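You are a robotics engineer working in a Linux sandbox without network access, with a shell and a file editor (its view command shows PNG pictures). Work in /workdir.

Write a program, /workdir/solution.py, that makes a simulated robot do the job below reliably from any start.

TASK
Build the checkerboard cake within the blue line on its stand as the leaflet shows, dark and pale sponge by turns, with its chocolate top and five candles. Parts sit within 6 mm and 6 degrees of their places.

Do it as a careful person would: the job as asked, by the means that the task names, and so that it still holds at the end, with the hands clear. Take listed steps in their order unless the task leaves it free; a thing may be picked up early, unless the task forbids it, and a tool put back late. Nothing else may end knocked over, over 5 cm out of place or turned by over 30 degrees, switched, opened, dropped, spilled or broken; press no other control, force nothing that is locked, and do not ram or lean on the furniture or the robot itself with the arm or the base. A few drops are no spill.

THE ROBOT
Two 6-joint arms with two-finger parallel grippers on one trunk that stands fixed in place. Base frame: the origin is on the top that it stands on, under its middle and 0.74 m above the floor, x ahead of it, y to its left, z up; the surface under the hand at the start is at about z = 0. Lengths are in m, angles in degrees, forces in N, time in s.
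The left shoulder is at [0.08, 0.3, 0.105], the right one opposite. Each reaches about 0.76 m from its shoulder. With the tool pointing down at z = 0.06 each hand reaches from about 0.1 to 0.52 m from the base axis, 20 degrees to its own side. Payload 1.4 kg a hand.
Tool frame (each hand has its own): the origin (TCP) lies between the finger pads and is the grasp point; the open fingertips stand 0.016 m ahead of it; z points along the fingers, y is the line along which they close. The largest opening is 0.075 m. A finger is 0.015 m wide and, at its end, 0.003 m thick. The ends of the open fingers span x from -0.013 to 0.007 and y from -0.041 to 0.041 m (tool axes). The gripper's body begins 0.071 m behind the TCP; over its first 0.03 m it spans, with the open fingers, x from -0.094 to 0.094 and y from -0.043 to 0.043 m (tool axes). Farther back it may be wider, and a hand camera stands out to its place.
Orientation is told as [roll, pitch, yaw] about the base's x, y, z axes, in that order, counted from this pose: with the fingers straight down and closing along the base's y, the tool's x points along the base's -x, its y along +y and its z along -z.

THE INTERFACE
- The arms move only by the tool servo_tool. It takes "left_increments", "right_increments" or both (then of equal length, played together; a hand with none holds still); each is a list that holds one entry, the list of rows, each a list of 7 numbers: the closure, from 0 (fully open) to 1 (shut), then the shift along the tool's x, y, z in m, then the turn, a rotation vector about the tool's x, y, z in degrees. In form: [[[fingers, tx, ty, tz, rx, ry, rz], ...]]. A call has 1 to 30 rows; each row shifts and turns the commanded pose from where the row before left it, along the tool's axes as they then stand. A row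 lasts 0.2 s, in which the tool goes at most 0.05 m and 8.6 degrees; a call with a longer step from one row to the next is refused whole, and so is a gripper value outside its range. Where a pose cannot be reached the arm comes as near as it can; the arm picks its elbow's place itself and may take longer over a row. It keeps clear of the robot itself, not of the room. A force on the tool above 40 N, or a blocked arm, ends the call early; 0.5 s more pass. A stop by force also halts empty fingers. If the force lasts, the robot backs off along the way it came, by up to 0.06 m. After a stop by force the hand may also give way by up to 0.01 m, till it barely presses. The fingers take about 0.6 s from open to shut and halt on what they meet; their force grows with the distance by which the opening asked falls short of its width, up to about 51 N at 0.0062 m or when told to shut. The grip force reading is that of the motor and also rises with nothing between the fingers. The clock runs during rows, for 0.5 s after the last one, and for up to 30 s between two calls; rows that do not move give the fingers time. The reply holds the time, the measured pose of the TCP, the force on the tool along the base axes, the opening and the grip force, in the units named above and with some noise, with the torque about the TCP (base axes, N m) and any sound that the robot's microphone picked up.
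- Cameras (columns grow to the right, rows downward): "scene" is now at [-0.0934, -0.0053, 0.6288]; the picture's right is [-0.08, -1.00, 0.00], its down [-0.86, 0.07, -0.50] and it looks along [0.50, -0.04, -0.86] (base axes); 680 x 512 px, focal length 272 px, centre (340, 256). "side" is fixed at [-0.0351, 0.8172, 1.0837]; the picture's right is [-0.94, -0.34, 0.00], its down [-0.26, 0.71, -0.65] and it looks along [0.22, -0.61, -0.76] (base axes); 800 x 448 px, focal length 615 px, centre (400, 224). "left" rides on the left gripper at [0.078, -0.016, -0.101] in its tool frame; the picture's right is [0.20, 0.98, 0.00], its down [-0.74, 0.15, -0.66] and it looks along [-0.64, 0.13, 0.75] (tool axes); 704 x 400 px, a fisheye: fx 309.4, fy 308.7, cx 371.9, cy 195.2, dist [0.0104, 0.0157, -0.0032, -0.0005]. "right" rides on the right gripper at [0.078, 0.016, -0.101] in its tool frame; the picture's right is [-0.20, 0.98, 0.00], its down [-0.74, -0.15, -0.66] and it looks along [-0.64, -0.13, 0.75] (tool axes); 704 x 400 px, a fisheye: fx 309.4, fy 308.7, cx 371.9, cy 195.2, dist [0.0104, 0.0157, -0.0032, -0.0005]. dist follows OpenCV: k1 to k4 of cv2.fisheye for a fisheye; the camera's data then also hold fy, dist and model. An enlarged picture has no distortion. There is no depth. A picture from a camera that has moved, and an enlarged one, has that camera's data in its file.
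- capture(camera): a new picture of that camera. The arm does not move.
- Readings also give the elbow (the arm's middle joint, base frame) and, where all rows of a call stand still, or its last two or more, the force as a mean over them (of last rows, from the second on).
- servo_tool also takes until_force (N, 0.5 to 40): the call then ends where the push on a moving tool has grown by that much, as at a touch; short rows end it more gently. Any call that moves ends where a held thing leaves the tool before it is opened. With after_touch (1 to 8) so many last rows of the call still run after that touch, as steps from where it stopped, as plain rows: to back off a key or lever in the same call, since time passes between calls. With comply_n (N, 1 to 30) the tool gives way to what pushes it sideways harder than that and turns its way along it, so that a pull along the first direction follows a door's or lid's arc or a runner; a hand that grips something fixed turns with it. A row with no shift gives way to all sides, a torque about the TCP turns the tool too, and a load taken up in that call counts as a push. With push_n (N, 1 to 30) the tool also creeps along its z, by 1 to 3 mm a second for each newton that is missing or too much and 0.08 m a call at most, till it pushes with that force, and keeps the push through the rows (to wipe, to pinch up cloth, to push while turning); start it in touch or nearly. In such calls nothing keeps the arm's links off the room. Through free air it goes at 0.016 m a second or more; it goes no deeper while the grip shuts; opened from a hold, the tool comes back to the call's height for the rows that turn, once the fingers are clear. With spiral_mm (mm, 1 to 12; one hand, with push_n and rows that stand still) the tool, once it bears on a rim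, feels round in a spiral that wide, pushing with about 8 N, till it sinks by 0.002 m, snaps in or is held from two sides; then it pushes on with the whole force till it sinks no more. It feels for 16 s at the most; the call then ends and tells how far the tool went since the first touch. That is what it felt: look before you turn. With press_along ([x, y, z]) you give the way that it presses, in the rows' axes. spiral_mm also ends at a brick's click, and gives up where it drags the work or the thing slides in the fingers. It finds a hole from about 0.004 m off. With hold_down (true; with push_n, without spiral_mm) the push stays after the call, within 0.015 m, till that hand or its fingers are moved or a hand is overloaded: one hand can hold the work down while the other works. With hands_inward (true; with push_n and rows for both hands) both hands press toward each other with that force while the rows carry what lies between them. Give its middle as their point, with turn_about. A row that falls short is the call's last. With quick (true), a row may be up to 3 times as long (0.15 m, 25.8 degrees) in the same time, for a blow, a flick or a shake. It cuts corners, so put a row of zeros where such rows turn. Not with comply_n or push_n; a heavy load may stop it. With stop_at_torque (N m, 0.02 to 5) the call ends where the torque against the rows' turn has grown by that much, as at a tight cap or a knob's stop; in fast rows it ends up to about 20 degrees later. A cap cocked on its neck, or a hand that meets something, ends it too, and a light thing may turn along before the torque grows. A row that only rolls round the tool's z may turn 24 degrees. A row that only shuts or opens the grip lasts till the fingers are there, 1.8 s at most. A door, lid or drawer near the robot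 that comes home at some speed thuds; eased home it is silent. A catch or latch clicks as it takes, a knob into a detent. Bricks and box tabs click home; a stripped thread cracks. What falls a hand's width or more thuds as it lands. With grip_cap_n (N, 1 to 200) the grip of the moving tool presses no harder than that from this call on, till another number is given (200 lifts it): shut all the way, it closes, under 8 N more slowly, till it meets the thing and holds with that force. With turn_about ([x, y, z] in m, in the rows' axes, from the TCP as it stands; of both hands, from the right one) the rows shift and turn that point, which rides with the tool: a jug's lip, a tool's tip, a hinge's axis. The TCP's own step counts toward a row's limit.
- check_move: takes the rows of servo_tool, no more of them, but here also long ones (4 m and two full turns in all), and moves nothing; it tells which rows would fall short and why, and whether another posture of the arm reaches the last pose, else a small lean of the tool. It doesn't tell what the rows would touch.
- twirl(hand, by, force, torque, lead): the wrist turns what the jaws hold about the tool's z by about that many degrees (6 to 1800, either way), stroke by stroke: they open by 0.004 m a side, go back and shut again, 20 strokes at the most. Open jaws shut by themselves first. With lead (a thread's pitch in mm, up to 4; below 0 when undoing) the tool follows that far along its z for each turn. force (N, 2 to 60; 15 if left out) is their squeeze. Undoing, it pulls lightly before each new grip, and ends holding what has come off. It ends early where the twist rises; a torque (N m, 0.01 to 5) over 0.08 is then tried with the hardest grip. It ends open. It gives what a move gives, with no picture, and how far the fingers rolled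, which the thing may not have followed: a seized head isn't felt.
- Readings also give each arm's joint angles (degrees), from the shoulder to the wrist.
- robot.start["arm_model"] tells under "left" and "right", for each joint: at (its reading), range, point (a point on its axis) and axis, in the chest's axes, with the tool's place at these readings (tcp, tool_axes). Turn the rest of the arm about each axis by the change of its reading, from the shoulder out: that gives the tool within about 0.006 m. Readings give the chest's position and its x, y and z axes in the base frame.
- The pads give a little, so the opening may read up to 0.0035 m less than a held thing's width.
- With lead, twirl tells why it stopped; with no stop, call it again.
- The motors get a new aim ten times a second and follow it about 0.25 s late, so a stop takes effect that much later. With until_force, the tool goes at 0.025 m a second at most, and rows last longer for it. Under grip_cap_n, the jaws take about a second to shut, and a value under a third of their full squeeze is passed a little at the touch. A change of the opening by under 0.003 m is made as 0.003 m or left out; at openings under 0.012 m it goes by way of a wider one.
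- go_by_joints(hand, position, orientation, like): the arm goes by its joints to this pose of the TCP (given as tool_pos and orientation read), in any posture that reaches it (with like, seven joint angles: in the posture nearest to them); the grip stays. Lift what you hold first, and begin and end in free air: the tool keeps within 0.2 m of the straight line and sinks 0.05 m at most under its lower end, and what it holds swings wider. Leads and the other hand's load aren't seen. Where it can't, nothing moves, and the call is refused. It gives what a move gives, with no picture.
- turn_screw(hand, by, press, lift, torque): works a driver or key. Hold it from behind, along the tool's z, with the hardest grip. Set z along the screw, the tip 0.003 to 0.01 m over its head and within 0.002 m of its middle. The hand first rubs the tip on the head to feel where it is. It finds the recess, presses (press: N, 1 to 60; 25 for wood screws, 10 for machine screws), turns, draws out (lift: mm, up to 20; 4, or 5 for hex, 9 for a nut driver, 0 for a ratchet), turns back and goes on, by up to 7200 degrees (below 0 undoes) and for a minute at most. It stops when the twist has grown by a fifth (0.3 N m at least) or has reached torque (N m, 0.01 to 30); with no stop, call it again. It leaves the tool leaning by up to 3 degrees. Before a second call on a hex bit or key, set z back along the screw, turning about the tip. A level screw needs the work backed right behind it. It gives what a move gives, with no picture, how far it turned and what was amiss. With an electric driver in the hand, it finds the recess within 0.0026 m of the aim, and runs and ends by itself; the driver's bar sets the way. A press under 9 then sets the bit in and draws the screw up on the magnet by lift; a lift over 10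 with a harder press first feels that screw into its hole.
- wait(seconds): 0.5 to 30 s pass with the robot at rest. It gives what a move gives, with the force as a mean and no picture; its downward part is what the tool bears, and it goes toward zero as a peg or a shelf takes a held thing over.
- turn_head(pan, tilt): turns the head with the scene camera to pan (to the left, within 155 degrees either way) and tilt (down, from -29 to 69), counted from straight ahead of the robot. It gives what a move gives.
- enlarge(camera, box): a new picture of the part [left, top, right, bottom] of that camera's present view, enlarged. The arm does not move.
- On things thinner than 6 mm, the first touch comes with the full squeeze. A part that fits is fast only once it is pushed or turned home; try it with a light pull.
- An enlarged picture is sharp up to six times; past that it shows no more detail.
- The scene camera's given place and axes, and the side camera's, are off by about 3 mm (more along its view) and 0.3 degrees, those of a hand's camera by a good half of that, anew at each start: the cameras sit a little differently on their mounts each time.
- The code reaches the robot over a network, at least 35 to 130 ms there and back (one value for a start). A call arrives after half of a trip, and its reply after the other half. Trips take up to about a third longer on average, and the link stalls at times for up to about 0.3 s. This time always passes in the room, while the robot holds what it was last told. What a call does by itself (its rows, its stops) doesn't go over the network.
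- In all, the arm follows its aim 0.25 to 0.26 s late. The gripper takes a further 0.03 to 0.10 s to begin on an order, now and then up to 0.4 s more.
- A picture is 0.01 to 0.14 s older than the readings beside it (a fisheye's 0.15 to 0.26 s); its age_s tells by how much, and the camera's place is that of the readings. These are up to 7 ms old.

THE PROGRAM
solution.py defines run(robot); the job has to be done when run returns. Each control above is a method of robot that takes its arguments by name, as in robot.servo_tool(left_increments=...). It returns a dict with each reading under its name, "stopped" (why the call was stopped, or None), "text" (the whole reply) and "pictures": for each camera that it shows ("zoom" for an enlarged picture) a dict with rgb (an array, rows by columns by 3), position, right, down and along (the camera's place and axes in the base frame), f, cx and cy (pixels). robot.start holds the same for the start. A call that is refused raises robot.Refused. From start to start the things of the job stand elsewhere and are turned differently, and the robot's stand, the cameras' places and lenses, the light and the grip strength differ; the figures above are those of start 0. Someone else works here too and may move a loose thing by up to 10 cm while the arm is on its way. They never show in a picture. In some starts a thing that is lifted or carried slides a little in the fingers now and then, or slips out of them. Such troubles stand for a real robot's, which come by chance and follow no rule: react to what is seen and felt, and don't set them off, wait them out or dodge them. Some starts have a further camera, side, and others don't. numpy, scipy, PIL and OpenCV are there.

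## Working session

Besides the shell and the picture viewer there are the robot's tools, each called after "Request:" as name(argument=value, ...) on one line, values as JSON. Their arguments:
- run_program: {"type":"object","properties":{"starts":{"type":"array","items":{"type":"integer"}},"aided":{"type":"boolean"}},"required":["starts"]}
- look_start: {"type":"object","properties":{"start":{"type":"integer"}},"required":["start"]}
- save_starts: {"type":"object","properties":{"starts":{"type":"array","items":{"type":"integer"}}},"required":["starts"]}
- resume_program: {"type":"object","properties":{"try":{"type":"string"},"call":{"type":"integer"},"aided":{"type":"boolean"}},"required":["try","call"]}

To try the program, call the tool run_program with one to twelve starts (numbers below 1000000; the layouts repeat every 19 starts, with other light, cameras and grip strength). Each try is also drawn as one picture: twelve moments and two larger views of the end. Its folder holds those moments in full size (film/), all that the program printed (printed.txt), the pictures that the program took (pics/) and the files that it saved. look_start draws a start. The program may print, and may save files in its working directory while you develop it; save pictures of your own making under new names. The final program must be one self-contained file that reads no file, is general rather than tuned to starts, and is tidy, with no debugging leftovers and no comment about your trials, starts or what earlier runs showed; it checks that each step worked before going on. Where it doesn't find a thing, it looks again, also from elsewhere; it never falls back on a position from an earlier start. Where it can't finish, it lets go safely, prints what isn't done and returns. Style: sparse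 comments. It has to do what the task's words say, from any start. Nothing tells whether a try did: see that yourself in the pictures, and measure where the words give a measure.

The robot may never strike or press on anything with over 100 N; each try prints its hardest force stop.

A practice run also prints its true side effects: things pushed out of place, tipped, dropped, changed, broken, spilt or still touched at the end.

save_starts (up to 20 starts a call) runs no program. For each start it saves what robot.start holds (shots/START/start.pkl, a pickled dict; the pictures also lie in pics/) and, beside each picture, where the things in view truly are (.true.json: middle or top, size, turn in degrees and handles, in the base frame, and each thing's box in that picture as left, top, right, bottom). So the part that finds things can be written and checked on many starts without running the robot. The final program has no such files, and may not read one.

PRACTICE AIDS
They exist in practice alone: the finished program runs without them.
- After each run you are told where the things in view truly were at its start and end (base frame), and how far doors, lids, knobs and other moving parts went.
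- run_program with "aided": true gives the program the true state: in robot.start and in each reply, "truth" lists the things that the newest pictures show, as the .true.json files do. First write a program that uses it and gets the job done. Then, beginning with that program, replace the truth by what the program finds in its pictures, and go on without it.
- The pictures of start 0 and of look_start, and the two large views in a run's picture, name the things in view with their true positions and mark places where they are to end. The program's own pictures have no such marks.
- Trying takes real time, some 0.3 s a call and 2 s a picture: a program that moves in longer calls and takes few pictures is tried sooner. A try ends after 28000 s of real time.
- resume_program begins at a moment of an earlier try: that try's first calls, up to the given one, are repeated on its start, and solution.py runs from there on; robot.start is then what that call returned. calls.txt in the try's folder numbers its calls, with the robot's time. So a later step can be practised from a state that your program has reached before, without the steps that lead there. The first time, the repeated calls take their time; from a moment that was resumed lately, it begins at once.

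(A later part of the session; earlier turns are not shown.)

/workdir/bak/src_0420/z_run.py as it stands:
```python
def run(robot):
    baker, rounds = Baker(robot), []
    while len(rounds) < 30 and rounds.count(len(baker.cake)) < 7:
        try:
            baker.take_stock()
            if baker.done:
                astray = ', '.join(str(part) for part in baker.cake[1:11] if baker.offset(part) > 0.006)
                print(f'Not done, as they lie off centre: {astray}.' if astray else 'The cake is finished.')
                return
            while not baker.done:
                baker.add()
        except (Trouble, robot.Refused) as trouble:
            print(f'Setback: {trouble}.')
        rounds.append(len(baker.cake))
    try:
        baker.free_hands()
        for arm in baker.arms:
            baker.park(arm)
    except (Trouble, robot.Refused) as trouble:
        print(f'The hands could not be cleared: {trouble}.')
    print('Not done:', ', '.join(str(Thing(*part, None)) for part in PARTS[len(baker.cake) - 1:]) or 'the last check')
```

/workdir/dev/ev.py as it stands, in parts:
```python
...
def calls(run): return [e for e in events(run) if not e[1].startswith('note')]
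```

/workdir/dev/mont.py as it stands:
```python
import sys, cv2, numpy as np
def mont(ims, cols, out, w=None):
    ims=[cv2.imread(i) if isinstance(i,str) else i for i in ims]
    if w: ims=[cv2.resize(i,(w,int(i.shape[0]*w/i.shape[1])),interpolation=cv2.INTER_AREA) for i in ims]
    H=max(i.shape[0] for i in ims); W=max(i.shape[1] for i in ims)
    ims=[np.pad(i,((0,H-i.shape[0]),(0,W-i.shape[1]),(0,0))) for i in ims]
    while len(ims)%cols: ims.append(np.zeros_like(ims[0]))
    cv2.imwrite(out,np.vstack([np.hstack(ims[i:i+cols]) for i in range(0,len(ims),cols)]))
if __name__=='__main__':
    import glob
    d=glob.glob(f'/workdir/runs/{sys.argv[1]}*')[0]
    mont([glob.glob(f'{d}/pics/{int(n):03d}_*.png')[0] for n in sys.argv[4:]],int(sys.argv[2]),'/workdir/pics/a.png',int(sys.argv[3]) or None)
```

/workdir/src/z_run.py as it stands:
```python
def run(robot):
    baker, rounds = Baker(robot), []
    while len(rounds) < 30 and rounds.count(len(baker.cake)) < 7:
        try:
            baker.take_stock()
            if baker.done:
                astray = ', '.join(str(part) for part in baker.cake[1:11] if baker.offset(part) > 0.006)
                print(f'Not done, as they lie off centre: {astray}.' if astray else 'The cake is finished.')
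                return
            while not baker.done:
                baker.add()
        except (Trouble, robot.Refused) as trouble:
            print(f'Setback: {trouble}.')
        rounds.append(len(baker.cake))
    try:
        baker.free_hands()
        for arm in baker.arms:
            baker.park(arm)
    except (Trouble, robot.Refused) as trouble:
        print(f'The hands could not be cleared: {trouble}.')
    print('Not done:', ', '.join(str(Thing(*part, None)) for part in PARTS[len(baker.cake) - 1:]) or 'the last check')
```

```bash
cd /workdir && grep "PLAN\|push\|layer\|TROUBLE\|seat\|  stand\|  cake\|CRASH" runs/056*/notes.txt | cut -c1-170 | tail -n +13 | head -60
```

```text
c41 p18   cake 0.27 64.0 [-1.3 -0.3  2.1] [0.1 0.1] [1.6 0.5 2.6] | true [ 417. -120.   34.] t0 miss [ 3.7 -0.4  2.1]
c41 p18   seat 0.8 117.0 [ 0.6 15.5  1. ] 0.95 [100.] | true [ 417. -104.   93.] t0 miss [ 5.4 -0.5  1. ]
c41 p18   layer stand 0.83 60.0 [ 0.2 -0.6  0. ]
c41 p18   layer dark large ring 0.82 46.0 [ 2.8 -6.5  0. ]
c51 p22 [125s cpu 9] PLAN pale large ring right 1.02 lean 12.0  None
c63 p28 [168s cpu 13] PLAN pale large ring right 0.03 lean 12.0  None
c66 p29   stand 0.53 107.55 [ 424.5 -120.9   51.8] | true [ 417. -120.   34.] t0 miss [ 7.5 -1.1 -2.2]
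c82 p34 PLAN straighten 2.34 7.09 [ 0.4 -0.9  0. ] ('right', array([-0.7,  0.7, -0.2]))
c84 p35   cake 1.0 38.0 [ 1.5 -0.1 -0.3] [ 0. -0.] [0.4 0.5 0.7] | true [ 417. -120.   34.] t0 miss [ 6.5 -0.1 -0.3]
c86 p36   cake 0.95 36.0 [ 0.3  0.3 -0.3] [-0.  0.] [0.4 0.5 0.6] | true [ 417. -120.   34.] t0 miss [ 6.8  0.2 -0.6]
c88 p37   push 1.0 42.0 [ 2.9 -6.4  0. ] | true [ 420. -126.   67.] t0 miss [ 6.7 -0.1 -0.6]
c90 p38   push 0.93 43.0 [ 1.8 -4.1  0. ] | true [ 419. -123.   67.] t0 miss [ 6.6 -0.8 -0.6]
c92 p39   push 0.94 44.0 [ 0.4 -0.7  0. ] | true [ 418. -121.   67.] t0 miss [ 6.2  0.6 -0.6]
c97 p40   stand 0.92 218.26 [ 419.9 -119.9   58.4] | true [ 417. -120.   34.] t0 miss [3.  0.  4.4]
c97 p40   layer stand 0.99 84.77 [-0.9  0.1  0. ]
c97 p40   layer dark large ring 0.58 87.0 [ 0.6 -0.4  0. ]
c97 p40 [312s cpu 16] PLAN pale large ring right 0.11 lean 16.0  None
c100 p41   stand 0.91 146.3 [ 419.  -119.8   59.5] | true [ 417. -120.   34.] t0 miss [2.  0.  5.5]
c114 p47   cake 0.83 43.33 [0.4 0.6 0.9] [0.1 0.1] [0.2 0.1 0.5] | true [ 417. -120.   34.] t0 miss [ 7.2 -0.1  0.9]
c119 p48   cake 0.71 37.15 [-0.1  0.8  0.1] [0.1 0.1] [0.3 0.2 0.7] | true [ 417. -120.   34.] t0 miss [7.1 0.7 1. ]
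c121 p49   cake 0.85 139.56 [-4.9 -0.5  3.8] [-0.3  0.2] [0.5 0.1 0.6] | true [ 417. -120.   34.] t0 miss [2.2 0.1 4.8]
c123 p50   cake 0.71 37.69 [ 0.   0.4 -0. ] [0.2 0. ] [0.3 0.2 0.6] | true [ 417. -120.   34.] t0 miss [7.1 1.1 0.9]
c125 p51   cake 0.75 35.32 [-0.4  0.4 -0.1] [0.1 0.2] [0.3 0.2 0.7] | true [ 417. -120.   34.] t0 miss [6.7 1.4 0.8]
c129 p52   cake 0.74 37.96 [ 0.3 -0.5  0.1] [0.2 0.1] [0.3 0.2 0.7] | true [ 417. -120.   34.] t0 miss [7.  1.  0.9]
c131 p53   cake 0.86 139.63 [-4.9 -0.8  3.8] [-0.3  0.2] [0.5 0.1 0.7] | true [ 417. -120.   34.] t0 miss [2.3 0.1 4.7]
c133 p54   cake 0.78 41.15 [ 0.1 -0.1 -0.1] [0.2 0.1] [0.2 0.1 0.6] | true [ 417. -120.   34.] t0 miss [7.1 0.9 0.8]
c138 p55   cake 0.72 50.25 [-1.  -0.1 -0.1] [ 0.1 -0. ] [0.2 0.2 1.1] | true [ 417. -120.   34.] t0 miss [6.1 0.8 0.8]
c138 p55   seat 0.85 116.12 [0.7 0.  0.3] 0.05 [100.] | true [ 418. -120.   93.] t0 miss [5.9 0.8 1. ]
```

```bash
cd /workdir && python3 build.py final && cp solution.py bak/solution_057.py && awk 'length>130' solution.py; grep -n "note(\|#dev\|Log\." solution.py; python3 -m pyflakes solution.py 2>/dev/null; diff bak/solution_052.py solution.py
```

```text
final 1609 lines
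908,912c908,912
<         """Records where the layers are if they have been pushed out of line."""
<         for ring in self.cake[1:10:3]:
<             fit = Fit([view], [ring], self.others(ring), 2.5 * LEVEL, 0.01)
<             if fit.quality > 0.5 and fit.count > 30 and norm(fit.pose.p - ring.pose.p) > 0.0025:
<                 self.move_cake(fit.pose, self.cake.index(ring))
---
>         """Measures the stand and the layers one by one, in case they have been pushed out of line."""
>         for part in [self.stand, *self.cake[1:10:3]]:
>             fit = Fit([view], [part], self.others(part), 2.5 * LEVEL, 0.01)
>             if fit.quality > 0.5 and fit.count > 30 and norm(fit.pose.p - part.pose.p) > 0.0025:
>                 self.move_cake(fit.pose, self.cake.index(part))
1056a1057
>         self.pushes = 0
1471a1473,1498
>     def straighten(self, ring):
>         """Pushes the layer of this large ring back to the middle of the stand with the shut fingers."""
>         self.pushes += 1
>         away = unit((ring.pose.p - self.stand.pose.p) * [1, 1, 0])
>         shift = (ring.radius + 0.025) * away - 0.005 * UP
>         mark = Thing('round', ring.tone, Pose(ring.pose.p + shift))
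>         plan = self.plan(mark, mark.pose)
>         if plan.arm and self.prepare(plan):
>             arm, plan.arm.closure = plan.arm, 1.
>             self.travel(arm, arm.reach((mark.pose * plan.grip).shifted(LIFT * UP)))
>             for height in (0.025, 0):
>                 self.check_cake(arm.look(), [])
>                 arm.settle((Pose(ring.pose.p + shift) * plan.grip).shifted(height * UP), 0.002)
>             for _ in range(4):
>                 fit = Fit(arm.look(), [ring], self.others(ring), LEVEL, 0.01)
>                 if fit.quality < 0.5:
>                     break
>                 self.move_cake(fit.pose, self.cake.index(ring))
>                 left = (ring.pose.p - self.stand.pose.p) @ away
>                 if left < 0.0012:
>                     break
>                 arm.ease(-away * (left + max(ring.gap(arm.pose.at(arm.points(0))).min(), 0)))
>             arm.ease(0.012 * away)
>             self.back_off(arm)
>             self.find_cake()
> 
1475a1503,1505
>         pushed = [ring for ring in self.top_layer()[:1] if self.offset(ring) > 0.0045 and self.pushes < 4]
>         if pushed and not self.stray:
>             return self.straighten(*pushed)
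1485,1486c1515,1516
<             if spot:
<                 self.set_down(plan.arm, [spot])
---
>             if spot or pushed:
>                 self.set_down(plan.arm, [spot] if spot else self.free_spots(plan.arm.load))
1491a1522,1524
>             if arm.held:
>                 # Jaws that have lost their part take a moment to shut.
>                 arm.read(self.robot.wait(seconds=1.5))
1525a1559,1561
>         if self.stray and self.offset(self.stray) > 0.008:
>             self.loose = [self.stray]
>             self.follow_layers(view)
1536c1572,1579
<         self.find_cake()
---
>         try:
>             self.find_cake()
>         except Trouble:
>             # A part that has fallen on the cake can hide too much of it.
>             for arm in self.arms:
>                 self.park(arm)
>             if not (self.home and len(self.cake) < 11 and self.find_stray(self.close_up())):
>                 raise
```

Request:
run_program(starts=[197,198,199,200,201,202,203,204,205,206,207,208])

```text
start 197: the program ran to its end; ended at 1069 s after 621 calls; force stops 0; side effects: none; picture: runs/057_start197/film.png
truly, at the start (base frame, m): cake stand middle [0.417, -0.12, 0.034], turned -90.0 degrees; chocolate sponge round middle [0.312, -0.28, 0.027], turned -90.0 degrees; small vanilla sponge ring middle [0.19, -0.498, 0.023], turned 175.0 degrees; large chocolate sponge ring middle [0.454, 0.24, 0.027], turned -90.0 degrees; vanilla sponge round middle [0.39, -0.287, 0.027], turned 170.0 degrees; small chocolate sponge ring middle [0.19, -0.362, 0.022], turned 140.0 degrees; large vanilla sponge ring middle [0.29, 0.24, 0.027], turned -90.0 degrees; chocolate sponge round middle [0.477, -0.306, 0.027], turned 2.0 degrees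; small vanilla sponge ring middle [0.292, 0.08, 0.027], turned -90.0 degrees; large chocolate sponge ring middle [0.452, 0.075, 0.027], turned -90.0 degrees; chocolate cake top middle [0.442, -0.45, 0.026], turned -90.0 degrees; birthday candle middle [0.244, -0.04, 0.054], turned -90.0 degrees; birthday candle middle [0.244, -0.085, 0.054], turned -90.0 degrees; birthday candle middle [0.244, -0.13, 0.054], turned -90.0 degrees; birthday candle middle [0.244, -0.175, 0.054], turned -90.0 degrees; birthday candle middle [0.244, -0.22, 0.054], turned -90.0 degrees
truly, at the end (base frame, m): cake stand middle [0.417, -0.12, 0.034], turned -90.0 degrees; chocolate sponge round middle [0.418, -0.121, 0.067], turned -43.0 degrees; small vanilla sponge ring middle [0.418, -0.12, 0.119], turned -89.0 degrees; large chocolate sponge ring middle [0.418, -0.12, 0.119], turned -148.0 degrees; vanilla sponge round middle [0.418, -0.121, 0.093], turned -154.0 degrees; small chocolate sponge ring middle [0.417, -0.121, 0.093], turned -123.0 degrees; large vanilla sponge ring middle [0.417, -0.12, 0.093], turned -125.0 degrees; chocolate sponge round middle [0.419, -0.119, 0.119], turned 38.0 degrees; small vanilla sponge ring middle [0.419, -0.121, 0.067], turned -125.0 degrees; large chocolate sponge ring middle [0.417, -0.12, 0.067], turned -105.0 degrees; chocolate cake top middle [0.416, -0.12, 0.144], turned -17.0 degrees; birthday candle middle [0.47, -0.12, 0.172], turned -104.0 degrees; birthday candle middle [0.432, -0.069, 0.172], turned -94.0 degrees; birthday candle middle [0.434, -0.171, 0.172], turned -96.0 degrees; birthday candle middle [0.372, -0.09, 0.172], turned -71.0 degrees; birthday candle middle [0.373, -0.152, 0.172], turned -49.0 degrees
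The cake is finished.

start 198: the program ran to its end; ended at 970 s after 556 calls; force stops 0; side effects: none; picture: runs/057_start198/film.png
truly, at the start (base frame, m): cake stand middle [0.415, -0.191, 0.034], turned -90.0 degrees; chocolate sponge round middle [0.31, -0.351, 0.027], turned -90.0 degrees; small vanilla sponge ring middle [0.19, -0.579, 0.023], turned -89.0 degrees; large chocolate sponge ring middle [0.452, 0.169, 0.027], turned -90.0 degrees; vanilla sponge round middle [0.389, -0.38, 0.027], turned -60.0 degrees; small chocolate sponge ring middle [0.166, -0.431, 0.02], turned 11.0 degrees; large vanilla sponge ring middle [0.288, 0.169, 0.027], turned -90.0 degrees; chocolate sponge round middle [0.467, -0.329, 0.027], turned -167.0 degrees; small vanilla sponge ring middle [0.29, 0.009, 0.027], turned -90.0 degrees; large chocolate sponge ring middle [0.45, 0.004, 0.027], turned -90.0 degrees; chocolate cake top middle [0.439, -0.521, 0.026], turned -90.0 degrees; birthday candle middle [0.242, -0.111, 0.054], turned -90.0 degrees; birthday candle middle [0.242, -0.156, 0.054], turned -90.0 degrees; birthday candle middle [0.242, -0.201, 0.054], turned -90.0 degrees; birthday candle middle [0.242, -0.246, 0.054], turned -90.0 degrees; birthday candle middle [0.242, -0.291, 0.054], turned -90.0 degrees
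truly, at the end (base frame, m): cake stand middle [0.415, -0.191, 0.034], turned -90.0 degrees; chocolate sponge round middle [0.414, -0.192, 0.067], turned -43.0 degrees; small vanilla sponge ring middle [0.417, -0.192, 0.119], turned 9.0 degrees; large chocolate sponge ring middle [0.416, -0.191, 0.119], turned -141.0 degrees; vanilla sponge round middle [0.417, -0.19, 0.093], turned -12.0 degrees; small chocolate sponge ring middle [0.416, -0.19, 0.093], turned 120.0 degrees; large vanilla sponge ring middle [0.415, -0.191, 0.093], turned -130.0 degrees; chocolate sponge round middle [0.418, -0.192, 0.119], turned -153.0 degrees; small vanilla sponge ring middle [0.415, -0.192, 0.067], turned -126.0 degrees; large chocolate sponge ring middle [0.416, -0.192, 0.067], turned -117.0 degrees; chocolate cake top middle [0.414, -0.19, 0.144], turned -17.0 degrees; birthday candle middle [0.467, -0.19, 0.172], turned -107.0 degrees; birthday candle middle [0.429, -0.139, 0.172], turned -97.0 degrees; birthday candle middle [0.43, -0.241, 0.172], turned -72.0 degrees; birthday candle middle [0.371, -0.223, 0.172], turned -48.0 degrees; birthday candle middle [0.37, -0.159, 0.172], turned -38.0 degrees
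The cake is finished.

start 199: the program ran to its end; ended at 1028 s after 597 calls; force stops 0; side effects: none; picture: runs/057_start199/film.png
truly, at the start (base frame, m): cake stand middle [0.417, -0.12, 0.034], turned -90.0 degrees; chocolate sponge round middle [0.312, -0.28, 0.027], turned -90.0 degrees; small vanilla sponge ring middle [0.24, -0.515, 0.027], turned 116.0 degrees; large chocolate sponge ring middle [0.454, 0.24, 0.027], turned -90.0 degrees; vanilla sponge round middle [0.386, -0.297, 0.027], turned -128.0 degrees; small chocolate sponge ring middle [0.277, -0.385, 0.027], turned -90.0 degrees; large vanilla sponge ring middle [0.29, 0.24, 0.027], turned -90.0 degrees; chocolate sponge round middle [0.485, -0.301, 0.027], turned 21.0 degrees; small vanilla sponge ring middle [0.292, 0.08, 0.027], turned -90.0 degrees; large chocolate sponge ring middle [0.452, 0.075, 0.027], turned -90.0 degrees; chocolate cake top middle [0.442, -0.45, 0.026], turned -90.0 degrees; birthday candle middle [0.244, -0.04, 0.054], turned -90.0 degrees; birthday candle middle [0.244, -0.085, 0.054], turned -90.0 degrees; birthday candle middle [0.244, -0.13, 0.054], turned -90.0 degrees; birthday candle middle [0.244, -0.175, 0.054], turned -90.0 degrees; birthday candle middle [0.244, -0.22, 0.054], turned -90.0 degrees
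truly, at the end (base frame, m): cake stand middle [0.417, -0.12, 0.034], turned -90.0 degrees; chocolate sponge round middle [0.419, -0.12, 0.119], turned -55.0 degrees; small vanilla sponge ring middle [0.419, -0.119, 0.067], turned -169.0 degrees; large chocolate sponge ring middle [0.418, -0.121, 0.119], turned -136.0 degrees; vanilla sponge round middle [0.418, -0.119, 0.093], turned -89.0 degrees; small chocolate sponge ring middle [0.418, -0.119, 0.093], turned -41.0 degrees; large vanilla sponge ring middle [0.417, -0.12, 0.093], turned -125.0 degrees; chocolate sponge round middle [0.419, -0.119, 0.067], turned 69.0 degrees; small vanilla sponge ring middle [0.418, -0.121, 0.119], turned -126.0 degrees; large chocolate sponge ring middle [0.417, -0.119, 0.067], turned -103.0 degrees; chocolate cake top middle [0.416, -0.12, 0.144], turned -17.0 degrees; birthday candle middle [0.432, -0.069, 0.172], turned -95.0 degrees; birthday candle middle [0.47, -0.119, 0.172], turned -107.0 degrees; birthday candle middle [0.433, -0.171, 0.172], turned -97.0 degrees; birthday candle middle [0.372, -0.089, 0.172], turned -71.0 degrees; birthday candle middle [0.373, -0.153, 0.172], turned -60.0 degrees
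Setback: the pale round is not where it was.
The cake is finished.

start 200: the program ran to its end; ended at 1249 s after 728 calls; force stops 0; side effects: none; picture: runs/057_start200/film.png
truly, at the start (base frame, m): cake stand middle [0.417, -0.07, 0.034], turned -90.0 degrees; chocolate sponge round middle [0.312, -0.23, 0.027], turned -90.0 degrees; small vanilla sponge ring middle [0.277, -0.455, 0.027], turned -90.0 degrees; large chocolate sponge ring middle [0.454, 0.29, 0.027], turned -90.0 degrees; vanilla sponge round middle [0.382, -0.23, 0.027], turned 1.0 degrees; small chocolate sponge ring middle [0.201, -0.332, 0.025], turned 89.0 degrees; large vanilla sponge ring middle [0.29, 0.29, 0.027], turned -90.0 degrees; chocolate sponge round middle [0.479, -0.252, 0.027], turned -166.0 degrees; small vanilla sponge ring middle [0.292, 0.13, 0.027], turned -90.0 degrees; large chocolate sponge ring middle [0.452, 0.125, 0.027], turned -90.0 degrees; chocolate cake top middle [0.442, -0.4, 0.026], turned -90.0 degrees; birthday candle middle [0.244, 0.01, 0.054], turned -90.0 degrees; birthday candle middle [0.244, -0.035, 0.054], turned -90.0 degrees; birthday candle middle [0.244, -0.08, 0.054], turned -90.0 degrees; birthday candle middle [0.244, -0.125, 0.054], turned -90.0 degrees; birthday candle middle [0.244, -0.17, 0.054], turned -90.0 degrees
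truly, at the end (base frame, m): cake stand middle [0.417, -0.07, 0.034], turned -90.0 degrees; chocolate sponge round middle [0.417, -0.069, 0.067], turned -54.0 degrees; small vanilla sponge ring middle [0.417, -0.069, 0.067], turned -19.0 degrees; large chocolate sponge ring middle [0.417, -0.071, 0.119], turned -150.0 degrees; vanilla sponge round middle [0.419, -0.07, 0.093], turned 169.0 degrees; small chocolate sponge ring middle [0.419, -0.071, 0.093], turned -143.0 degrees; large vanilla sponge ring middle [0.418, -0.07, 0.093], turned -150.0 degrees; chocolate sponge round middle [0.417, -0.072, 0.119], turned -121.0 degrees; small vanilla sponge ring middle [0.417, -0.071, 0.119], turned -113.0 degrees; large chocolate sponge ring middle [0.418, -0.07, 0.067], turned -128.0 degrees; chocolate cake top middle [0.416, -0.07, 0.144], turned -17.0 degrees; birthday candle middle [0.432, -0.018, 0.172], turned -122.0 degrees; birthday candle middle [0.434, -0.121, 0.172], turned -96.0 degrees; birthday candle middle [0.47, -0.069, 0.172], turned -95.0 degrees; birthday candle middle [0.372, -0.04, 0.172], turned -75.0 degrees; birthday candle middle [0.374, -0.103, 0.172], turned -70.0 degrees
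Setback: the right arm was stopped: stopped in row 6 (right hand): the held thing left the tool; the commanded pose is now the measured one.
Setback: the right hand cannot reach its goal.
The cake is finished.

start 201: the program ran to its end; ended at 1025 s after 597 calls; force stops 0; side effects: none; picture: runs/057_start201/film.png
truly, at the start (base frame, m): cake stand middle [0.417, -0.07, 0.034], turned -90.0 degrees; chocolate sponge round middle [0.312, -0.23, 0.027], turned -90.0 degrees; small vanilla sponge ring middle [0.176, -0.435, 0.021], turned 161.0 degrees; large chocolate sponge ring middle [0.454, 0.29, 0.027], turned -90.0 degrees; vanilla sponge round middle [0.381, -0.214, 0.027], turned -26.0 degrees; small chocolate sponge ring middle [0.217, -0.297, 0.027], turned -176.0 degrees; large vanilla sponge ring middle [0.29, 0.29, 0.027], turned -90.0 degrees; chocolate sponge round middle [0.483, -0.259, 0.027], turned 140.0 degrees; small vanilla sponge ring middle [0.292, 0.13, 0.027], turned -90.0 degrees; large chocolate sponge ring middle [0.452, 0.125, 0.027], turned -90.0 degrees; chocolate cake top middle [0.442, -0.4, 0.026], turned -90.0 degrees; birthday candle middle [0.244, 0.01, 0.054], turned -90.0 degrees; birthday candle middle [0.244, -0.035, 0.054], turned -90.0 degrees; birthday candle middle [0.244, -0.08, 0.054], turned -90.0 degrees; birthday candle middle [0.244, -0.125, 0.054], turned -90.0 degrees; birthday candle middle [0.244, -0.17, 0.054], turned -90.0 degrees
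truly, at the end (base frame, m): cake stand middle [0.417, -0.07, 0.034], turned -90.0 degrees; chocolate sponge round middle [0.419, -0.07, 0.067], turned -51.0 degrees; small vanilla sponge ring middle [0.419, -0.069, 0.119], turned -80.0 degrees; large chocolate sponge ring middle [0.419, -0.07, 0.119], turned -126.0 degrees; vanilla sponge round middle [0.419, -0.07, 0.093], turned 33.0 degrees; small chocolate sponge ring middle [0.418, -0.07, 0.093], turned -105.0 degrees; large vanilla sponge ring middle [0.418, -0.07, 0.093], turned -151.0 degrees; chocolate sponge round middle [0.419, -0.07, 0.119], turned -173.0 degrees; small vanilla sponge ring middle [0.419, -0.071, 0.067], turned -112.0 degrees; large chocolate sponge ring middle [0.418, -0.071, 0.067], turned -126.0 degrees; chocolate cake top middle [0.416, -0.07, 0.144], turned -18.0 degrees; birthday candle middle [0.47, -0.07, 0.172], turned -136.0 degrees; birthday candle middle [0.433, -0.019, 0.172], turned -103.0 degrees; birthday candle middle [0.432, -0.121, 0.172], turned -95.0 degrees; birthday candle middle [0.372, -0.038, 0.172], turned -84.0 degrees; birthday candle middle [0.372, -0.102, 0.172], turned -51.0 degrees
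The cake is finished.

start 202: the program ran to its end; ended at 1074 s after 615 calls; force stops 0; side effects: none; picture: runs/057_start202/film.png
truly, at the start (base frame, m): cake stand middle [0.417, -0.07, 0.034], turned -90.0 degrees; chocolate sponge round middle [0.312, -0.23, 0.027], turned -90.0 degrees; small vanilla sponge ring middle [0.191, -0.464, 0.023], turned 146.0 degrees; large chocolate sponge ring middle [0.454, 0.29, 0.027], turned -90.0 degrees; vanilla sponge round middle [0.414, -0.208, 0.027], turned 101.0 degrees; small chocolate sponge ring middle [0.206, -0.309, 0.026], turned 88.0 degrees; large vanilla sponge ring middle [0.29, 0.29, 0.027], turned -90.0 degrees; chocolate sponge round middle [0.487, -0.277, 0.027], turned -2.0 degrees; small vanilla sponge ring middle [0.292, 0.13, 0.027], turned -90.0 degrees; large chocolate sponge ring middle [0.452, 0.125, 0.027], turned -90.0 degrees; chocolate cake top middle [0.442, -0.4, 0.026], turned -90.0 degrees; birthday candle middle [0.244, 0.01, 0.054], turned -90.0 degrees; birthday candle middle [0.244, -0.035, 0.054], turned -90.0 degrees; birthday candle middle [0.244, -0.08, 0.054], turned -90.0 degrees; birthday candle middle [0.244, -0.125, 0.054], turned -90.0 degrees; birthday candle middle [0.244, -0.17, 0.054], turned -90.0 degrees
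truly, at the end (base frame, m): cake stand middle [0.417, -0.07, 0.034], turned -90.0 degrees; chocolate sponge round middle [0.419, -0.068, 0.119], turned -53.0 degrees; small vanilla sponge ring middle [0.418, -0.068, 0.067], turned -95.0 degrees; large chocolate sponge ring middle [0.418, -0.069, 0.119], turned -150.0 degrees; vanilla sponge round middle [0.419, -0.071, 0.093], turned 89.0 degrees; small chocolate sponge ring middle [0.418, -0.071, 0.093], turned 163.0 degrees; large vanilla sponge ring middle [0.418, -0.071, 0.093], turned -151.0 degrees; chocolate sponge round middle [0.419, -0.069, 0.067], turned 46.0 degrees; small vanilla sponge ring middle [0.419, -0.069, 0.119], turned -114.0 degrees; large chocolate sponge ring middle [0.418, -0.068, 0.067], turned -126.0 degrees; chocolate cake top middle [0.418, -0.071, 0.144], turned -18.0 degrees; birthday candle middle [0.435, -0.02, 0.172], turned -104.0 degrees; birthday candle middle [0.472, -0.072, 0.172], turned -116.0 degrees; birthday candle middle [0.435, -0.123, 0.172], turned -95.0 degrees; birthday candle middle [0.375, -0.04, 0.172], turned -84.0 degrees; birthday candle middle [0.375, -0.103, 0.172], turned -72.0 degrees
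Setback: the dark large ring has not stayed in its place.
The cake is finished.

start 203: the program ran to its end; ended at 972 s after 577 calls; force stops 0; side effects: none; picture: runs/057_start203/film.png
truly, at the start (base frame, m): cake stand middle [0.412, -0.056, 0.034], turned -90.0 degrees; chocolate sponge round middle [0.308, -0.217, 0.027], turned -90.0 degrees; small vanilla sponge ring middle [0.275, -0.442, 0.027], turned -90.0 degrees; large chocolate sponge ring middle [0.447, 0.304, 0.027], turned -90.0 degrees; vanilla sponge round middle [0.393, -0.216, 0.027], turned -90.0 degrees; small chocolate sponge ring middle [0.183, -0.316, 0.022], turned -55.0 degrees; large vanilla sponge ring middle [0.283, 0.303, 0.027], turned -90.0 degrees; chocolate sponge round middle [0.467, -0.214, 0.027], turned 28.0 degrees; small vanilla sponge ring middle [0.286, 0.143, 0.027], turned -90.0 degrees; large chocolate sponge ring middle [0.446, 0.139, 0.027], turned -90.0 degrees; chocolate cake top middle [0.439, -0.386, 0.026], turned -90.0 degrees; birthday candle middle [0.239, 0.023, 0.054], turned -90.0 degrees; birthday candle middle [0.239, -0.022, 0.054], turned -90.0 degrees; birthday candle middle [0.239, -0.067, 0.054], turned -90.0 degrees; birthday candle middle [0.24, -0.112, 0.054], turned -90.0 degrees; birthday candle middle [0.24, -0.157, 0.054], turned -90.0 degrees
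truly, at the end (base frame, m): cake stand middle [0.412, -0.056, 0.034], turned -90.0 degrees; chocolate sponge round middle [0.412, -0.058, 0.119], turned -54.0 degrees; small vanilla sponge ring middle [0.413, -0.058, 0.067], turned -20.0 degrees; large chocolate sponge ring middle [0.412, -0.057, 0.067], turned -126.0 degrees; vanilla sponge round middle [0.413, -0.057, 0.093], turned -51.0 degrees; small chocolate sponge ring middle [0.414, -0.057, 0.093], turned 36.0 degrees; large vanilla sponge ring middle [0.414, -0.056, 0.093], turned -163.0 degrees; chocolate sponge round middle [0.413, -0.057, 0.067], turned 64.0 degrees; small vanilla sponge ring middle [0.412, -0.057, 0.119], turned -114.0 degrees; large chocolate sponge ring middle [0.412, -0.057, 0.119], turned -102.0 degrees; chocolate cake top middle [0.412, -0.057, 0.144], turned -18.0 degrees; birthday candle middle [0.466, -0.057, 0.172], turned -114.0 degrees; birthday candle middle [0.429, -0.006, 0.172], turned -103.0 degrees; birthday candle middle [0.429, -0.108, 0.172], turned -95.0 degrees; birthday candle middle [0.369, -0.025, 0.172], turned -83.0 degrees; birthday candle middle [0.369, -0.089, 0.172], turned -85.0 degrees
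The cake is finished.

start 204: the program ran to its end; ended at 958 s after 557 calls; force stops 0; side effects: none; picture: runs/057_start204/film.png
truly, at the start (base frame, m): cake stand middle [0.417, -0.22, 0.034], turned -90.0 degrees; chocolate sponge round middle [0.312, -0.38, 0.027], turned -90.0 degrees; small vanilla sponge ring middle [0.148, -0.456, 0.013], turned 19.0 degrees; large chocolate sponge ring middle [0.454, 0.14, 0.027], turned -90.0 degrees; vanilla sponge round middle [0.395, -0.42, 0.027], turned 42.0 degrees; small chocolate sponge ring middle [0.186, -0.61, 0.022], turned 110.0 degrees; large vanilla sponge ring middle [0.29, 0.14, 0.027], turned -90.0 degrees; chocolate sponge round middle [0.48, -0.404, 0.027], turned -111.0 degrees; small vanilla sponge ring middle [0.292, -0.02, 0.027], turned -90.0 degrees; large chocolate sponge ring middle [0.452, -0.025, 0.027], turned -90.0 degrees; chocolate cake top middle [0.442, -0.55, 0.026], turned -90.0 degrees; birthday candle middle [0.244, -0.14, 0.054], turned -90.0 degrees; birthday candle middle [0.244, -0.185, 0.054], turned -90.0 degrees; birthday candle middle [0.244, -0.23, 0.054], turned -90.0 degrees; birthday candle middle [0.244, -0.275, 0.054], turned -90.0 degrees; birthday candle middle [0.244, -0.32, 0.054], turned -90.0 degrees
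truly, at the end (base frame, m): cake stand middle [0.417, -0.22, 0.034], turned -90.0 degrees; chocolate sponge round middle [0.418, -0.22, 0.119], turned -55.0 degrees; small vanilla sponge ring middle [0.418, -0.219, 0.119], turned 127.0 degrees; large chocolate sponge ring middle [0.418, -0.219, 0.119], turned -114.0 degrees; vanilla sponge round middle [0.418, -0.219, 0.093], turned 90.0 degrees; small chocolate sponge ring middle [0.417, -0.219, 0.093], turned -152.0 degrees; large vanilla sponge ring middle [0.417, -0.22, 0.093], turned -118.0 degrees; chocolate sponge round middle [0.418, -0.219, 0.067], turned -63.0 degrees; small vanilla sponge ring middle [0.418, -0.219, 0.067], turned -126.0 degrees; large chocolate sponge ring middle [0.417, -0.219, 0.067], turned -116.0 degrees; chocolate cake top middle [0.418, -0.22, 0.144], turned -18.0 degrees; birthday candle middle [0.472, -0.22, 0.172], turned -107.0 degrees; birthday candle middle [0.434, -0.169, 0.172], turned -72.0 degrees; birthday candle middle [0.435, -0.272, 0.172], turned -71.0 degrees; birthday candle middle [0.374, -0.253, 0.172], turned -37.0 degrees; birthday candle middle [0.374, -0.189, 0.172], turned -23.0 degrees
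The cake is finished.

start 205: the program ran to its end; ended at 914 s after 554 calls; force stops 0; side effects: none; picture: runs/057_start205/film.png
truly, at the start (base frame, m): cake stand middle [0.417, -0.27, 0.034], turned -90.0 degrees; chocolate sponge round middle [0.312, -0.43, 0.027], turned -90.0 degrees; small vanilla sponge ring middle [0.247, -0.65, 0.027], turned -180.0 degrees; large chocolate sponge ring middle [0.454, 0.09, 0.027], turned -90.0 degrees; vanilla sponge round middle [0.397, -0.43, 0.027], turned -90.0 degrees; small chocolate sponge ring middle [0.15, -0.486, 0.013], turned 105.0 degrees; large vanilla sponge ring middle [0.29, 0.09, 0.027], turned -90.0 degrees; chocolate sponge round middle [0.481, -0.452, 0.027], turned -139.0 degrees; small vanilla sponge ring middle [0.292, -0.07, 0.027], turned -90.0 degrees; large chocolate sponge ring middle [0.452, -0.075, 0.027], turned -90.0 degrees; chocolate cake top middle [0.442, -0.6, 0.026], turned -90.0 degrees; birthday candle middle [0.244, -0.19, 0.054], turned -90.0 degrees; birthday candle middle [0.244, -0.235, 0.054], turned -90.0 degrees; birthday candle middle [0.244, -0.28, 0.054], turned -90.0 degrees; birthday candle middle [0.244, -0.325, 0.054], turned -90.0 degrees; birthday candle middle [0.244, -0.37, 0.054], turned -90.0 degrees
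truly, at the end (base frame, m): cake stand middle [0.417, -0.27, 0.034], turned -90.0 degrees; chocolate sponge round middle [0.417, -0.271, 0.119], turned -42.0 degrees; small vanilla sponge ring middle [0.419, -0.271, 0.067], turned -120.0 degrees; large chocolate sponge ring middle [0.418, -0.27, 0.119], turned -127.0 degrees; vanilla sponge round middle [0.417, -0.271, 0.093], turned -43.0 degrees; small chocolate sponge ring middle [0.418, -0.271, 0.093], turned 179.0 degrees; large vanilla sponge ring middle [0.418, -0.271, 0.093], turned -141.0 degrees; chocolate sponge round middle [0.418, -0.27, 0.067], turned -91.0 degrees; small vanilla sponge ring middle [0.418, -0.272, 0.119], turned -124.0 degrees; large chocolate sponge ring middle [0.418, -0.271, 0.067], turned -116.0 degrees; chocolate cake top middle [0.417, -0.27, 0.144], turned -18.0 degrees; birthday candle middle [0.471, -0.27, 0.172], turned -84.0 degrees; birthday candle middle [0.374, -0.239, 0.172], turned -60.0 degrees; birthday candle middle [0.373, -0.302, 0.172], turned -48.0 degrees; birthday candle middle [0.434, -0.321, 0.172], turned -39.0 degrees; birthday candle middle [0.433, -0.219, 0.172], turned -11.0 degrees
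The cake is finished.

start 206: the program ran to its end; ended at 894 s after 539 calls; force stops 0; side effects: none; picture: runs/057_start206/film.png
truly, at the start (base frame, m): cake stand middle [0.417, -0.27, 0.034], turned -90.0 degrees; chocolate sponge round middle [0.312, -0.43, 0.027], turned -90.0 degrees; small vanilla sponge ring middle [0.244, -0.671, 0.027], turned -39.0 degrees; large chocolate sponge ring middle [0.454, 0.09, 0.027], turned -90.0 degrees; vanilla sponge round middle [0.378, -0.415, 0.027], turned -72.0 degrees; small chocolate sponge ring middle [0.151, -0.487, 0.013], turned 115.0 degrees; large vanilla sponge ring middle [0.29, 0.09, 0.027], turned -90.0 degrees; chocolate sponge round middle [0.472, -0.446, 0.027], turned -142.0 degrees; small vanilla sponge ring middle [0.292, -0.07, 0.027], turned -90.0 degrees; large chocolate sponge ring middle [0.452, -0.075, 0.027], turned -90.0 degrees; chocolate cake top middle [0.442, -0.6, 0.026], turned -90.0 degrees; birthday candle middle [0.244, -0.19, 0.054], turned -90.0 degrees; birthday candle middle [0.244, -0.235, 0.054], turned -90.0 degrees; birthday candle middle [0.244, -0.28, 0.054], turned -90.0 degrees; birthday candle middle [0.244, -0.325, 0.054], turned -90.0 degrees; birthday candle middle [0.244, -0.37, 0.054], turned -90.0 degrees
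truly, at the end (base frame, m): cake stand middle [0.417, -0.27, 0.034], turned -90.0 degrees; chocolate sponge round middle [0.42, -0.271, 0.119], turned -42.0 degrees; small vanilla sponge ring middle [0.42, -0.271, 0.119], turned 21.0 degrees; large chocolate sponge ring middle [0.419, -0.27, 0.119], turned -127.0 degrees; vanilla sponge round middle [0.419, -0.27, 0.093], turned -37.0 degrees; small chocolate sponge ring middle [0.418, -0.271, 0.093], turned -172.0 degrees; large vanilla sponge ring middle [0.418, -0.272, 0.093], turned -142.0 degrees; chocolate sponge round middle [0.421, -0.271, 0.067], turned -94.0 degrees; small vanilla sponge ring middle [0.42, -0.271, 0.067], turned -139.0 degrees; large chocolate sponge ring middle [0.418, -0.271, 0.067], turned -118.0 degrees; chocolate cake top middle [0.417, -0.271, 0.144], turned -18.0 degrees; birthday candle middle [0.471, -0.271, 0.172], turned -85.0 degrees; birthday candle middle [0.434, -0.22, 0.172], turned -61.0 degrees; birthday candle middle [0.373, -0.303, 0.172], turned -49.0 degrees; birthday candle middle [0.373, -0.239, 0.172], turned -24.0 degrees; birthday candle middle [0.433, -0.323, 0.172], turned -23.0 degrees
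The cake is finished.

start 207: the program ran to its end; ended at 944 s after 562 calls; force stops 0; side effects: none; picture: runs/057_start207/film.png
truly, at the start (base frame, m): cake stand middle [0.417, -0.27, 0.034], turned -90.0 degrees; chocolate sponge round middle [0.312, -0.43, 0.027], turned -90.0 degrees; small vanilla sponge ring middle [0.146, -0.483, 0.013], turned -25.0 degrees; large chocolate sponge ring middle [0.454, 0.09, 0.027], turned -90.0 degrees; vanilla sponge round middle [0.394, -0.413, 0.027], turned -113.0 degrees; small chocolate sponge ring middle [0.173, -0.635, 0.021], turned -131.0 degrees; large vanilla sponge ring middle [0.29, 0.09, 0.027], turned -90.0 degrees; chocolate sponge round middle [0.482, -0.43, 0.027], turned -90.0 degrees; small vanilla sponge ring middle [0.292, -0.07, 0.027], turned -90.0 degrees; large chocolate sponge ring middle [0.452, -0.075, 0.027], turned -90.0 degrees; chocolate cake top middle [0.442, -0.6, 0.026], turned -90.0 degrees; birthday candle middle [0.244, -0.19, 0.054], turned -90.0 degrees; birthday candle middle [0.244, -0.235, 0.054], turned -90.0 degrees; birthday candle middle [0.244, -0.28, 0.054], turned -90.0 degrees; birthday candle middle [0.244, -0.325, 0.054], turned -90.0 degrees; birthday candle middle [0.244, -0.37, 0.054], turned -90.0 degrees
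truly, at the end (base frame, m): cake stand middle [0.417, -0.27, 0.034], turned -90.0 degrees; chocolate sponge round middle [0.418, -0.27, 0.119], turned -27.0 degrees; small vanilla sponge ring middle [0.418, -0.27, 0.119], turned 57.0 degrees; large chocolate sponge ring middle [0.417, -0.27, 0.119], turned -126.0 degrees; vanilla sponge round middle [0.416, -0.27, 0.093], turned -41.0 degrees; small chocolate sponge ring middle [0.417, -0.271, 0.093], turned -48.0 degrees; large vanilla sponge ring middle [0.417, -0.271, 0.093], turned -140.0 degrees; chocolate sponge round middle [0.418, -0.271, 0.067], turned -42.0 degrees; small vanilla sponge ring middle [0.418, -0.27, 0.067], turned -125.0 degrees; large chocolate sponge ring middle [0.417, -0.271, 0.067], turned -103.0 degrees; chocolate cake top middle [0.417, -0.269, 0.144], turned -18.0 degrees; birthday candle middle [0.47, -0.269, 0.172], turned -73.0 degrees; birthday candle middle [0.373, -0.301, 0.172], turned -60.0 degrees; birthday candle middle [0.373, -0.238, 0.172], turned -39.0 degrees; birthday candle middle [0.433, -0.32, 0.172], turned -37.0 degrees; birthday candle middle [0.433, -0.218, 0.172], turned -13.0 degrees
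Setback: the dark round is not where it was.
The cake is finished.

start 208: the program ran to its end; ended at 1077 s after 609 calls; force stops 0; side effects: none; picture: runs/057_start208/film.png
truly, at the start (base frame, m): cake stand middle [0.412, -0.051, 0.034], turned -89.0 degrees; chocolate sponge round middle [0.309, -0.212, 0.027], turned -89.0 degrees; small vanilla sponge ring middle [0.276, -0.438, 0.027], turned -89.0 degrees; large chocolate sponge ring middle [0.445, 0.309, 0.027], turned -89.0 degrees; vanilla sponge round middle [0.407, -0.225, 0.027], turned -133.0 degrees; small chocolate sponge ring middle [0.275, -0.318, 0.027], turned -89.0 degrees; large vanilla sponge ring middle [0.281, 0.307, 0.027], turned -89.0 degrees; chocolate sponge round middle [0.497, -0.228, 0.027], turned 89.0 degrees; small vanilla sponge ring middle [0.285, 0.147, 0.027], turned -89.0 degrees; large chocolate sponge ring middle [0.445, 0.144, 0.027], turned -89.0 degrees; chocolate cake top middle [0.44, -0.381, 0.026], turned -89.0 degrees; birthday candle middle [0.238, 0.027, 0.054], turned -89.0 degrees; birthday candle middle [0.239, -0.018, 0.054], turned -89.0 degrees; birthday candle middle [0.239, -0.063, 0.054], turned -89.0 degrees; birthday candle middle [0.24, -0.108, 0.054], turned -89.0 degrees; birthday candle middle [0.24, -0.153, 0.054], turned -89.0 degrees
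truly, at the end (base frame, m): cake stand middle [0.412, -0.051, 0.034], turned -89.0 degrees; chocolate sponge round middle [0.414, -0.052, 0.067], turned -52.0 degrees; small vanilla sponge ring middle [0.414, -0.052, 0.067], turned -19.0 degrees; large chocolate sponge ring middle [0.412, -0.051, 0.119], turned -150.0 degrees; vanilla sponge round middle [0.414, -0.051, 0.093], turned -102.0 degrees; small chocolate sponge ring middle [0.414, -0.051, 0.093], turned -29.0 degrees; large vanilla sponge ring middle [0.414, -0.051, 0.093], turned -124.0 degrees; chocolate sponge round middle [0.412, -0.052, 0.119], turned 125.0 degrees; small vanilla sponge ring middle [0.412, -0.051, 0.119], turned -113.0 degrees; large chocolate sponge ring middle [0.413, -0.052, 0.067], turned -127.0 degrees; chocolate cake top middle [0.412, -0.052, 0.144], turned -18.0 degrees; birthday candle middle [0.466, -0.053, 0.172], turned -103.0 degrees; birthday candle middle [0.428, -0.001, 0.172], turned -76.0 degrees; birthday candle middle [0.368, -0.02, 0.172], turned -83.0 degrees; birthday candle middle [0.428, -0.104, 0.172], turned -97.0 degrees; birthday candle middle [0.368, -0.083, 0.172], turned -85.0 degrees
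The cake is finished.
```

```bash
cd /workdir && cmp solution.py bak/solution_057.py && echo same && python3 - <<'EOF'
import glob,sys,re
sys.path.insert(0,'dev')
from mont import mont
ims=[]
for d in sorted(glob.glob('runs/057_*')):
    f=sorted(glob.glob(d+'/pics/*_zoom.png'),key=lambda f:int(f.split('/')[-1].split('_')[0]))[-1]
    ims.append(f)
mont(ims,4,'pics/a.png',420)
EOF
python3 - <<'EOF'
L=[l.split() for l in open('/workdir/runs/057_start200/calls.txt') if l.strip() and l[0].isdigit()]
for i,l in enumerate(L):
    if l[-1]=='wait' and i>5: print(L[i-3:i+2], 'pictures before:', sum(x[-1] in('capture','enlarge') for x in L[:i]))
EOF
```

```text
same
[['199', '366.8', 's', 'servo_tool'], ['200', '368.2', 's', 'servo_tool'], ['201', '370.4', 's', 'servo_tool'], ['202', '372.4', 's', 'wait'], ['203', '374.0', 's', 'servo_tool']] pictures before: 73
[['315', '570.3', 's', 'capture'], ['316', '571.8', 's', 'servo_tool'], ['317', '571.8', 's', 'capture'], ['318', '574.3', 's', 'wait'], ['319', '581.2', 's', 'servo_tool']] pictures before: 118
```

View /workdir/pics/a.png

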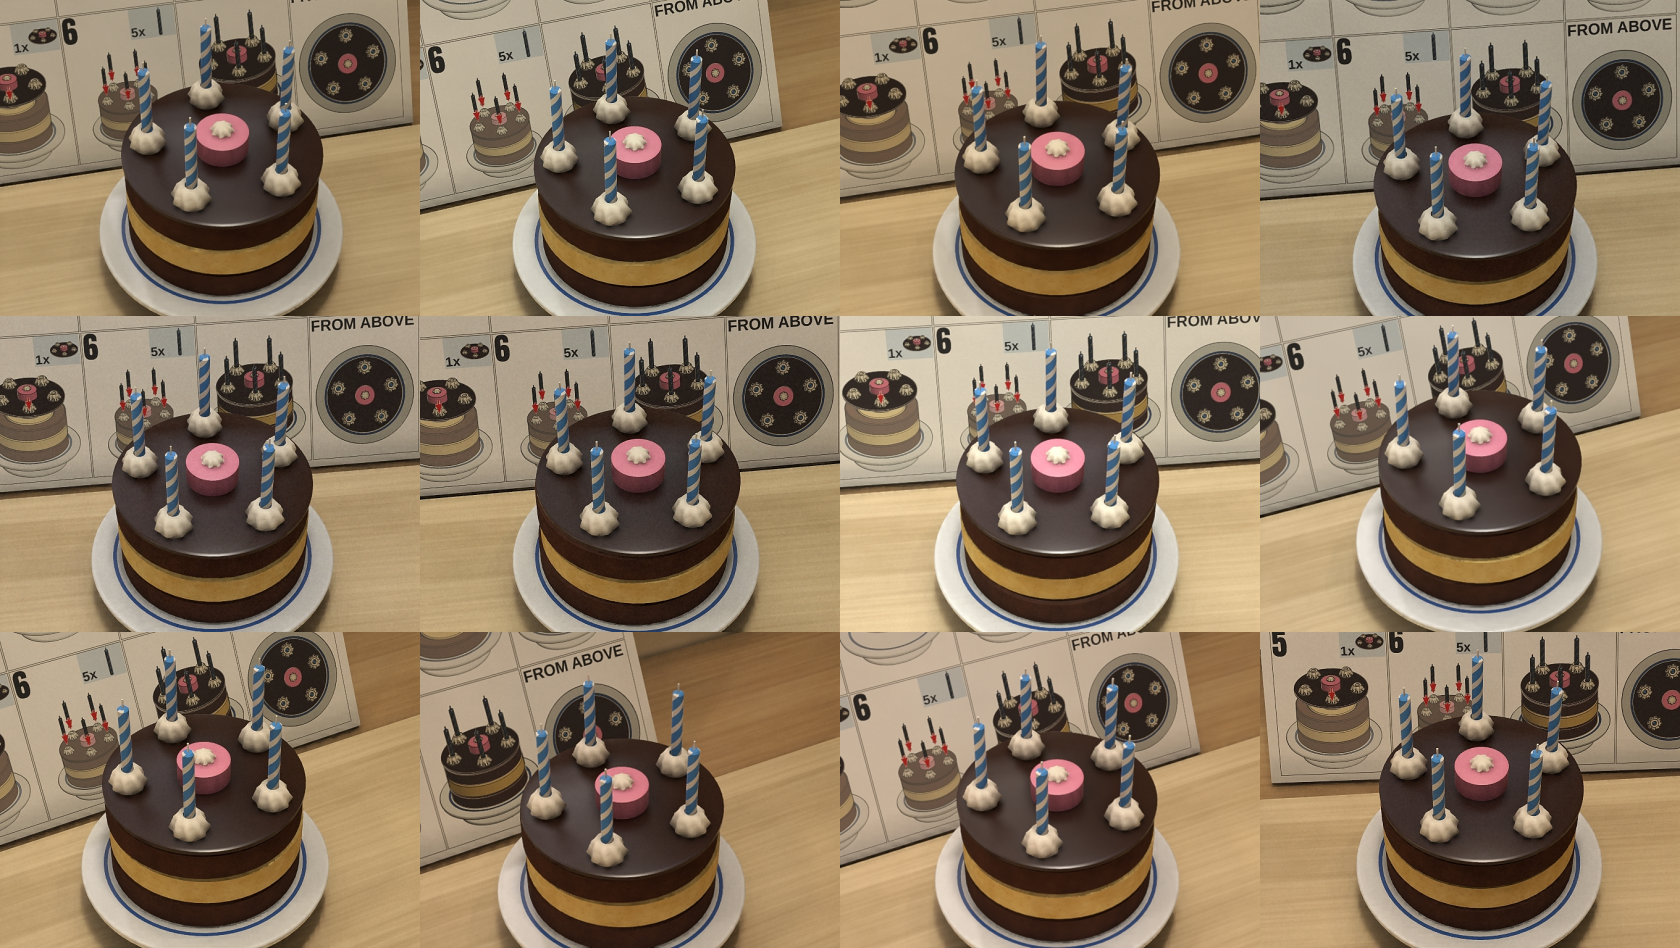

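```bash
cd /workdir && python3 - <<'EOF'
import glob,sys
sys.path.insert(0,'dev')
from mont import mont
f=sorted(glob.glob('runs/057_start200/pics/*.png'),key=lambda f:int(f.split('/')[-1].split('_')[0]))
print(len(f),[x.split('/')[-1] for x in f[69:80]],[x.split('/')[-1] for x in f[114:122]])
mont(f[70:76]+f[116:119],3,'pics/a.png',520)
EOF
```

```text
299 ['211_zoom.png', '216_left.png', '219_left.png', '224_left.png', '229_zoom.png', '230_right.png', '232_right.png', '234_right.png', '244_zoom.png', '246_zoom.png', '248_zoom.png'] ['343_right.png', '345_right.png', '347_right.png', '349_zoom.png', '352_right.png', '357_right.png', '359_right.png', '361_right.png']
```

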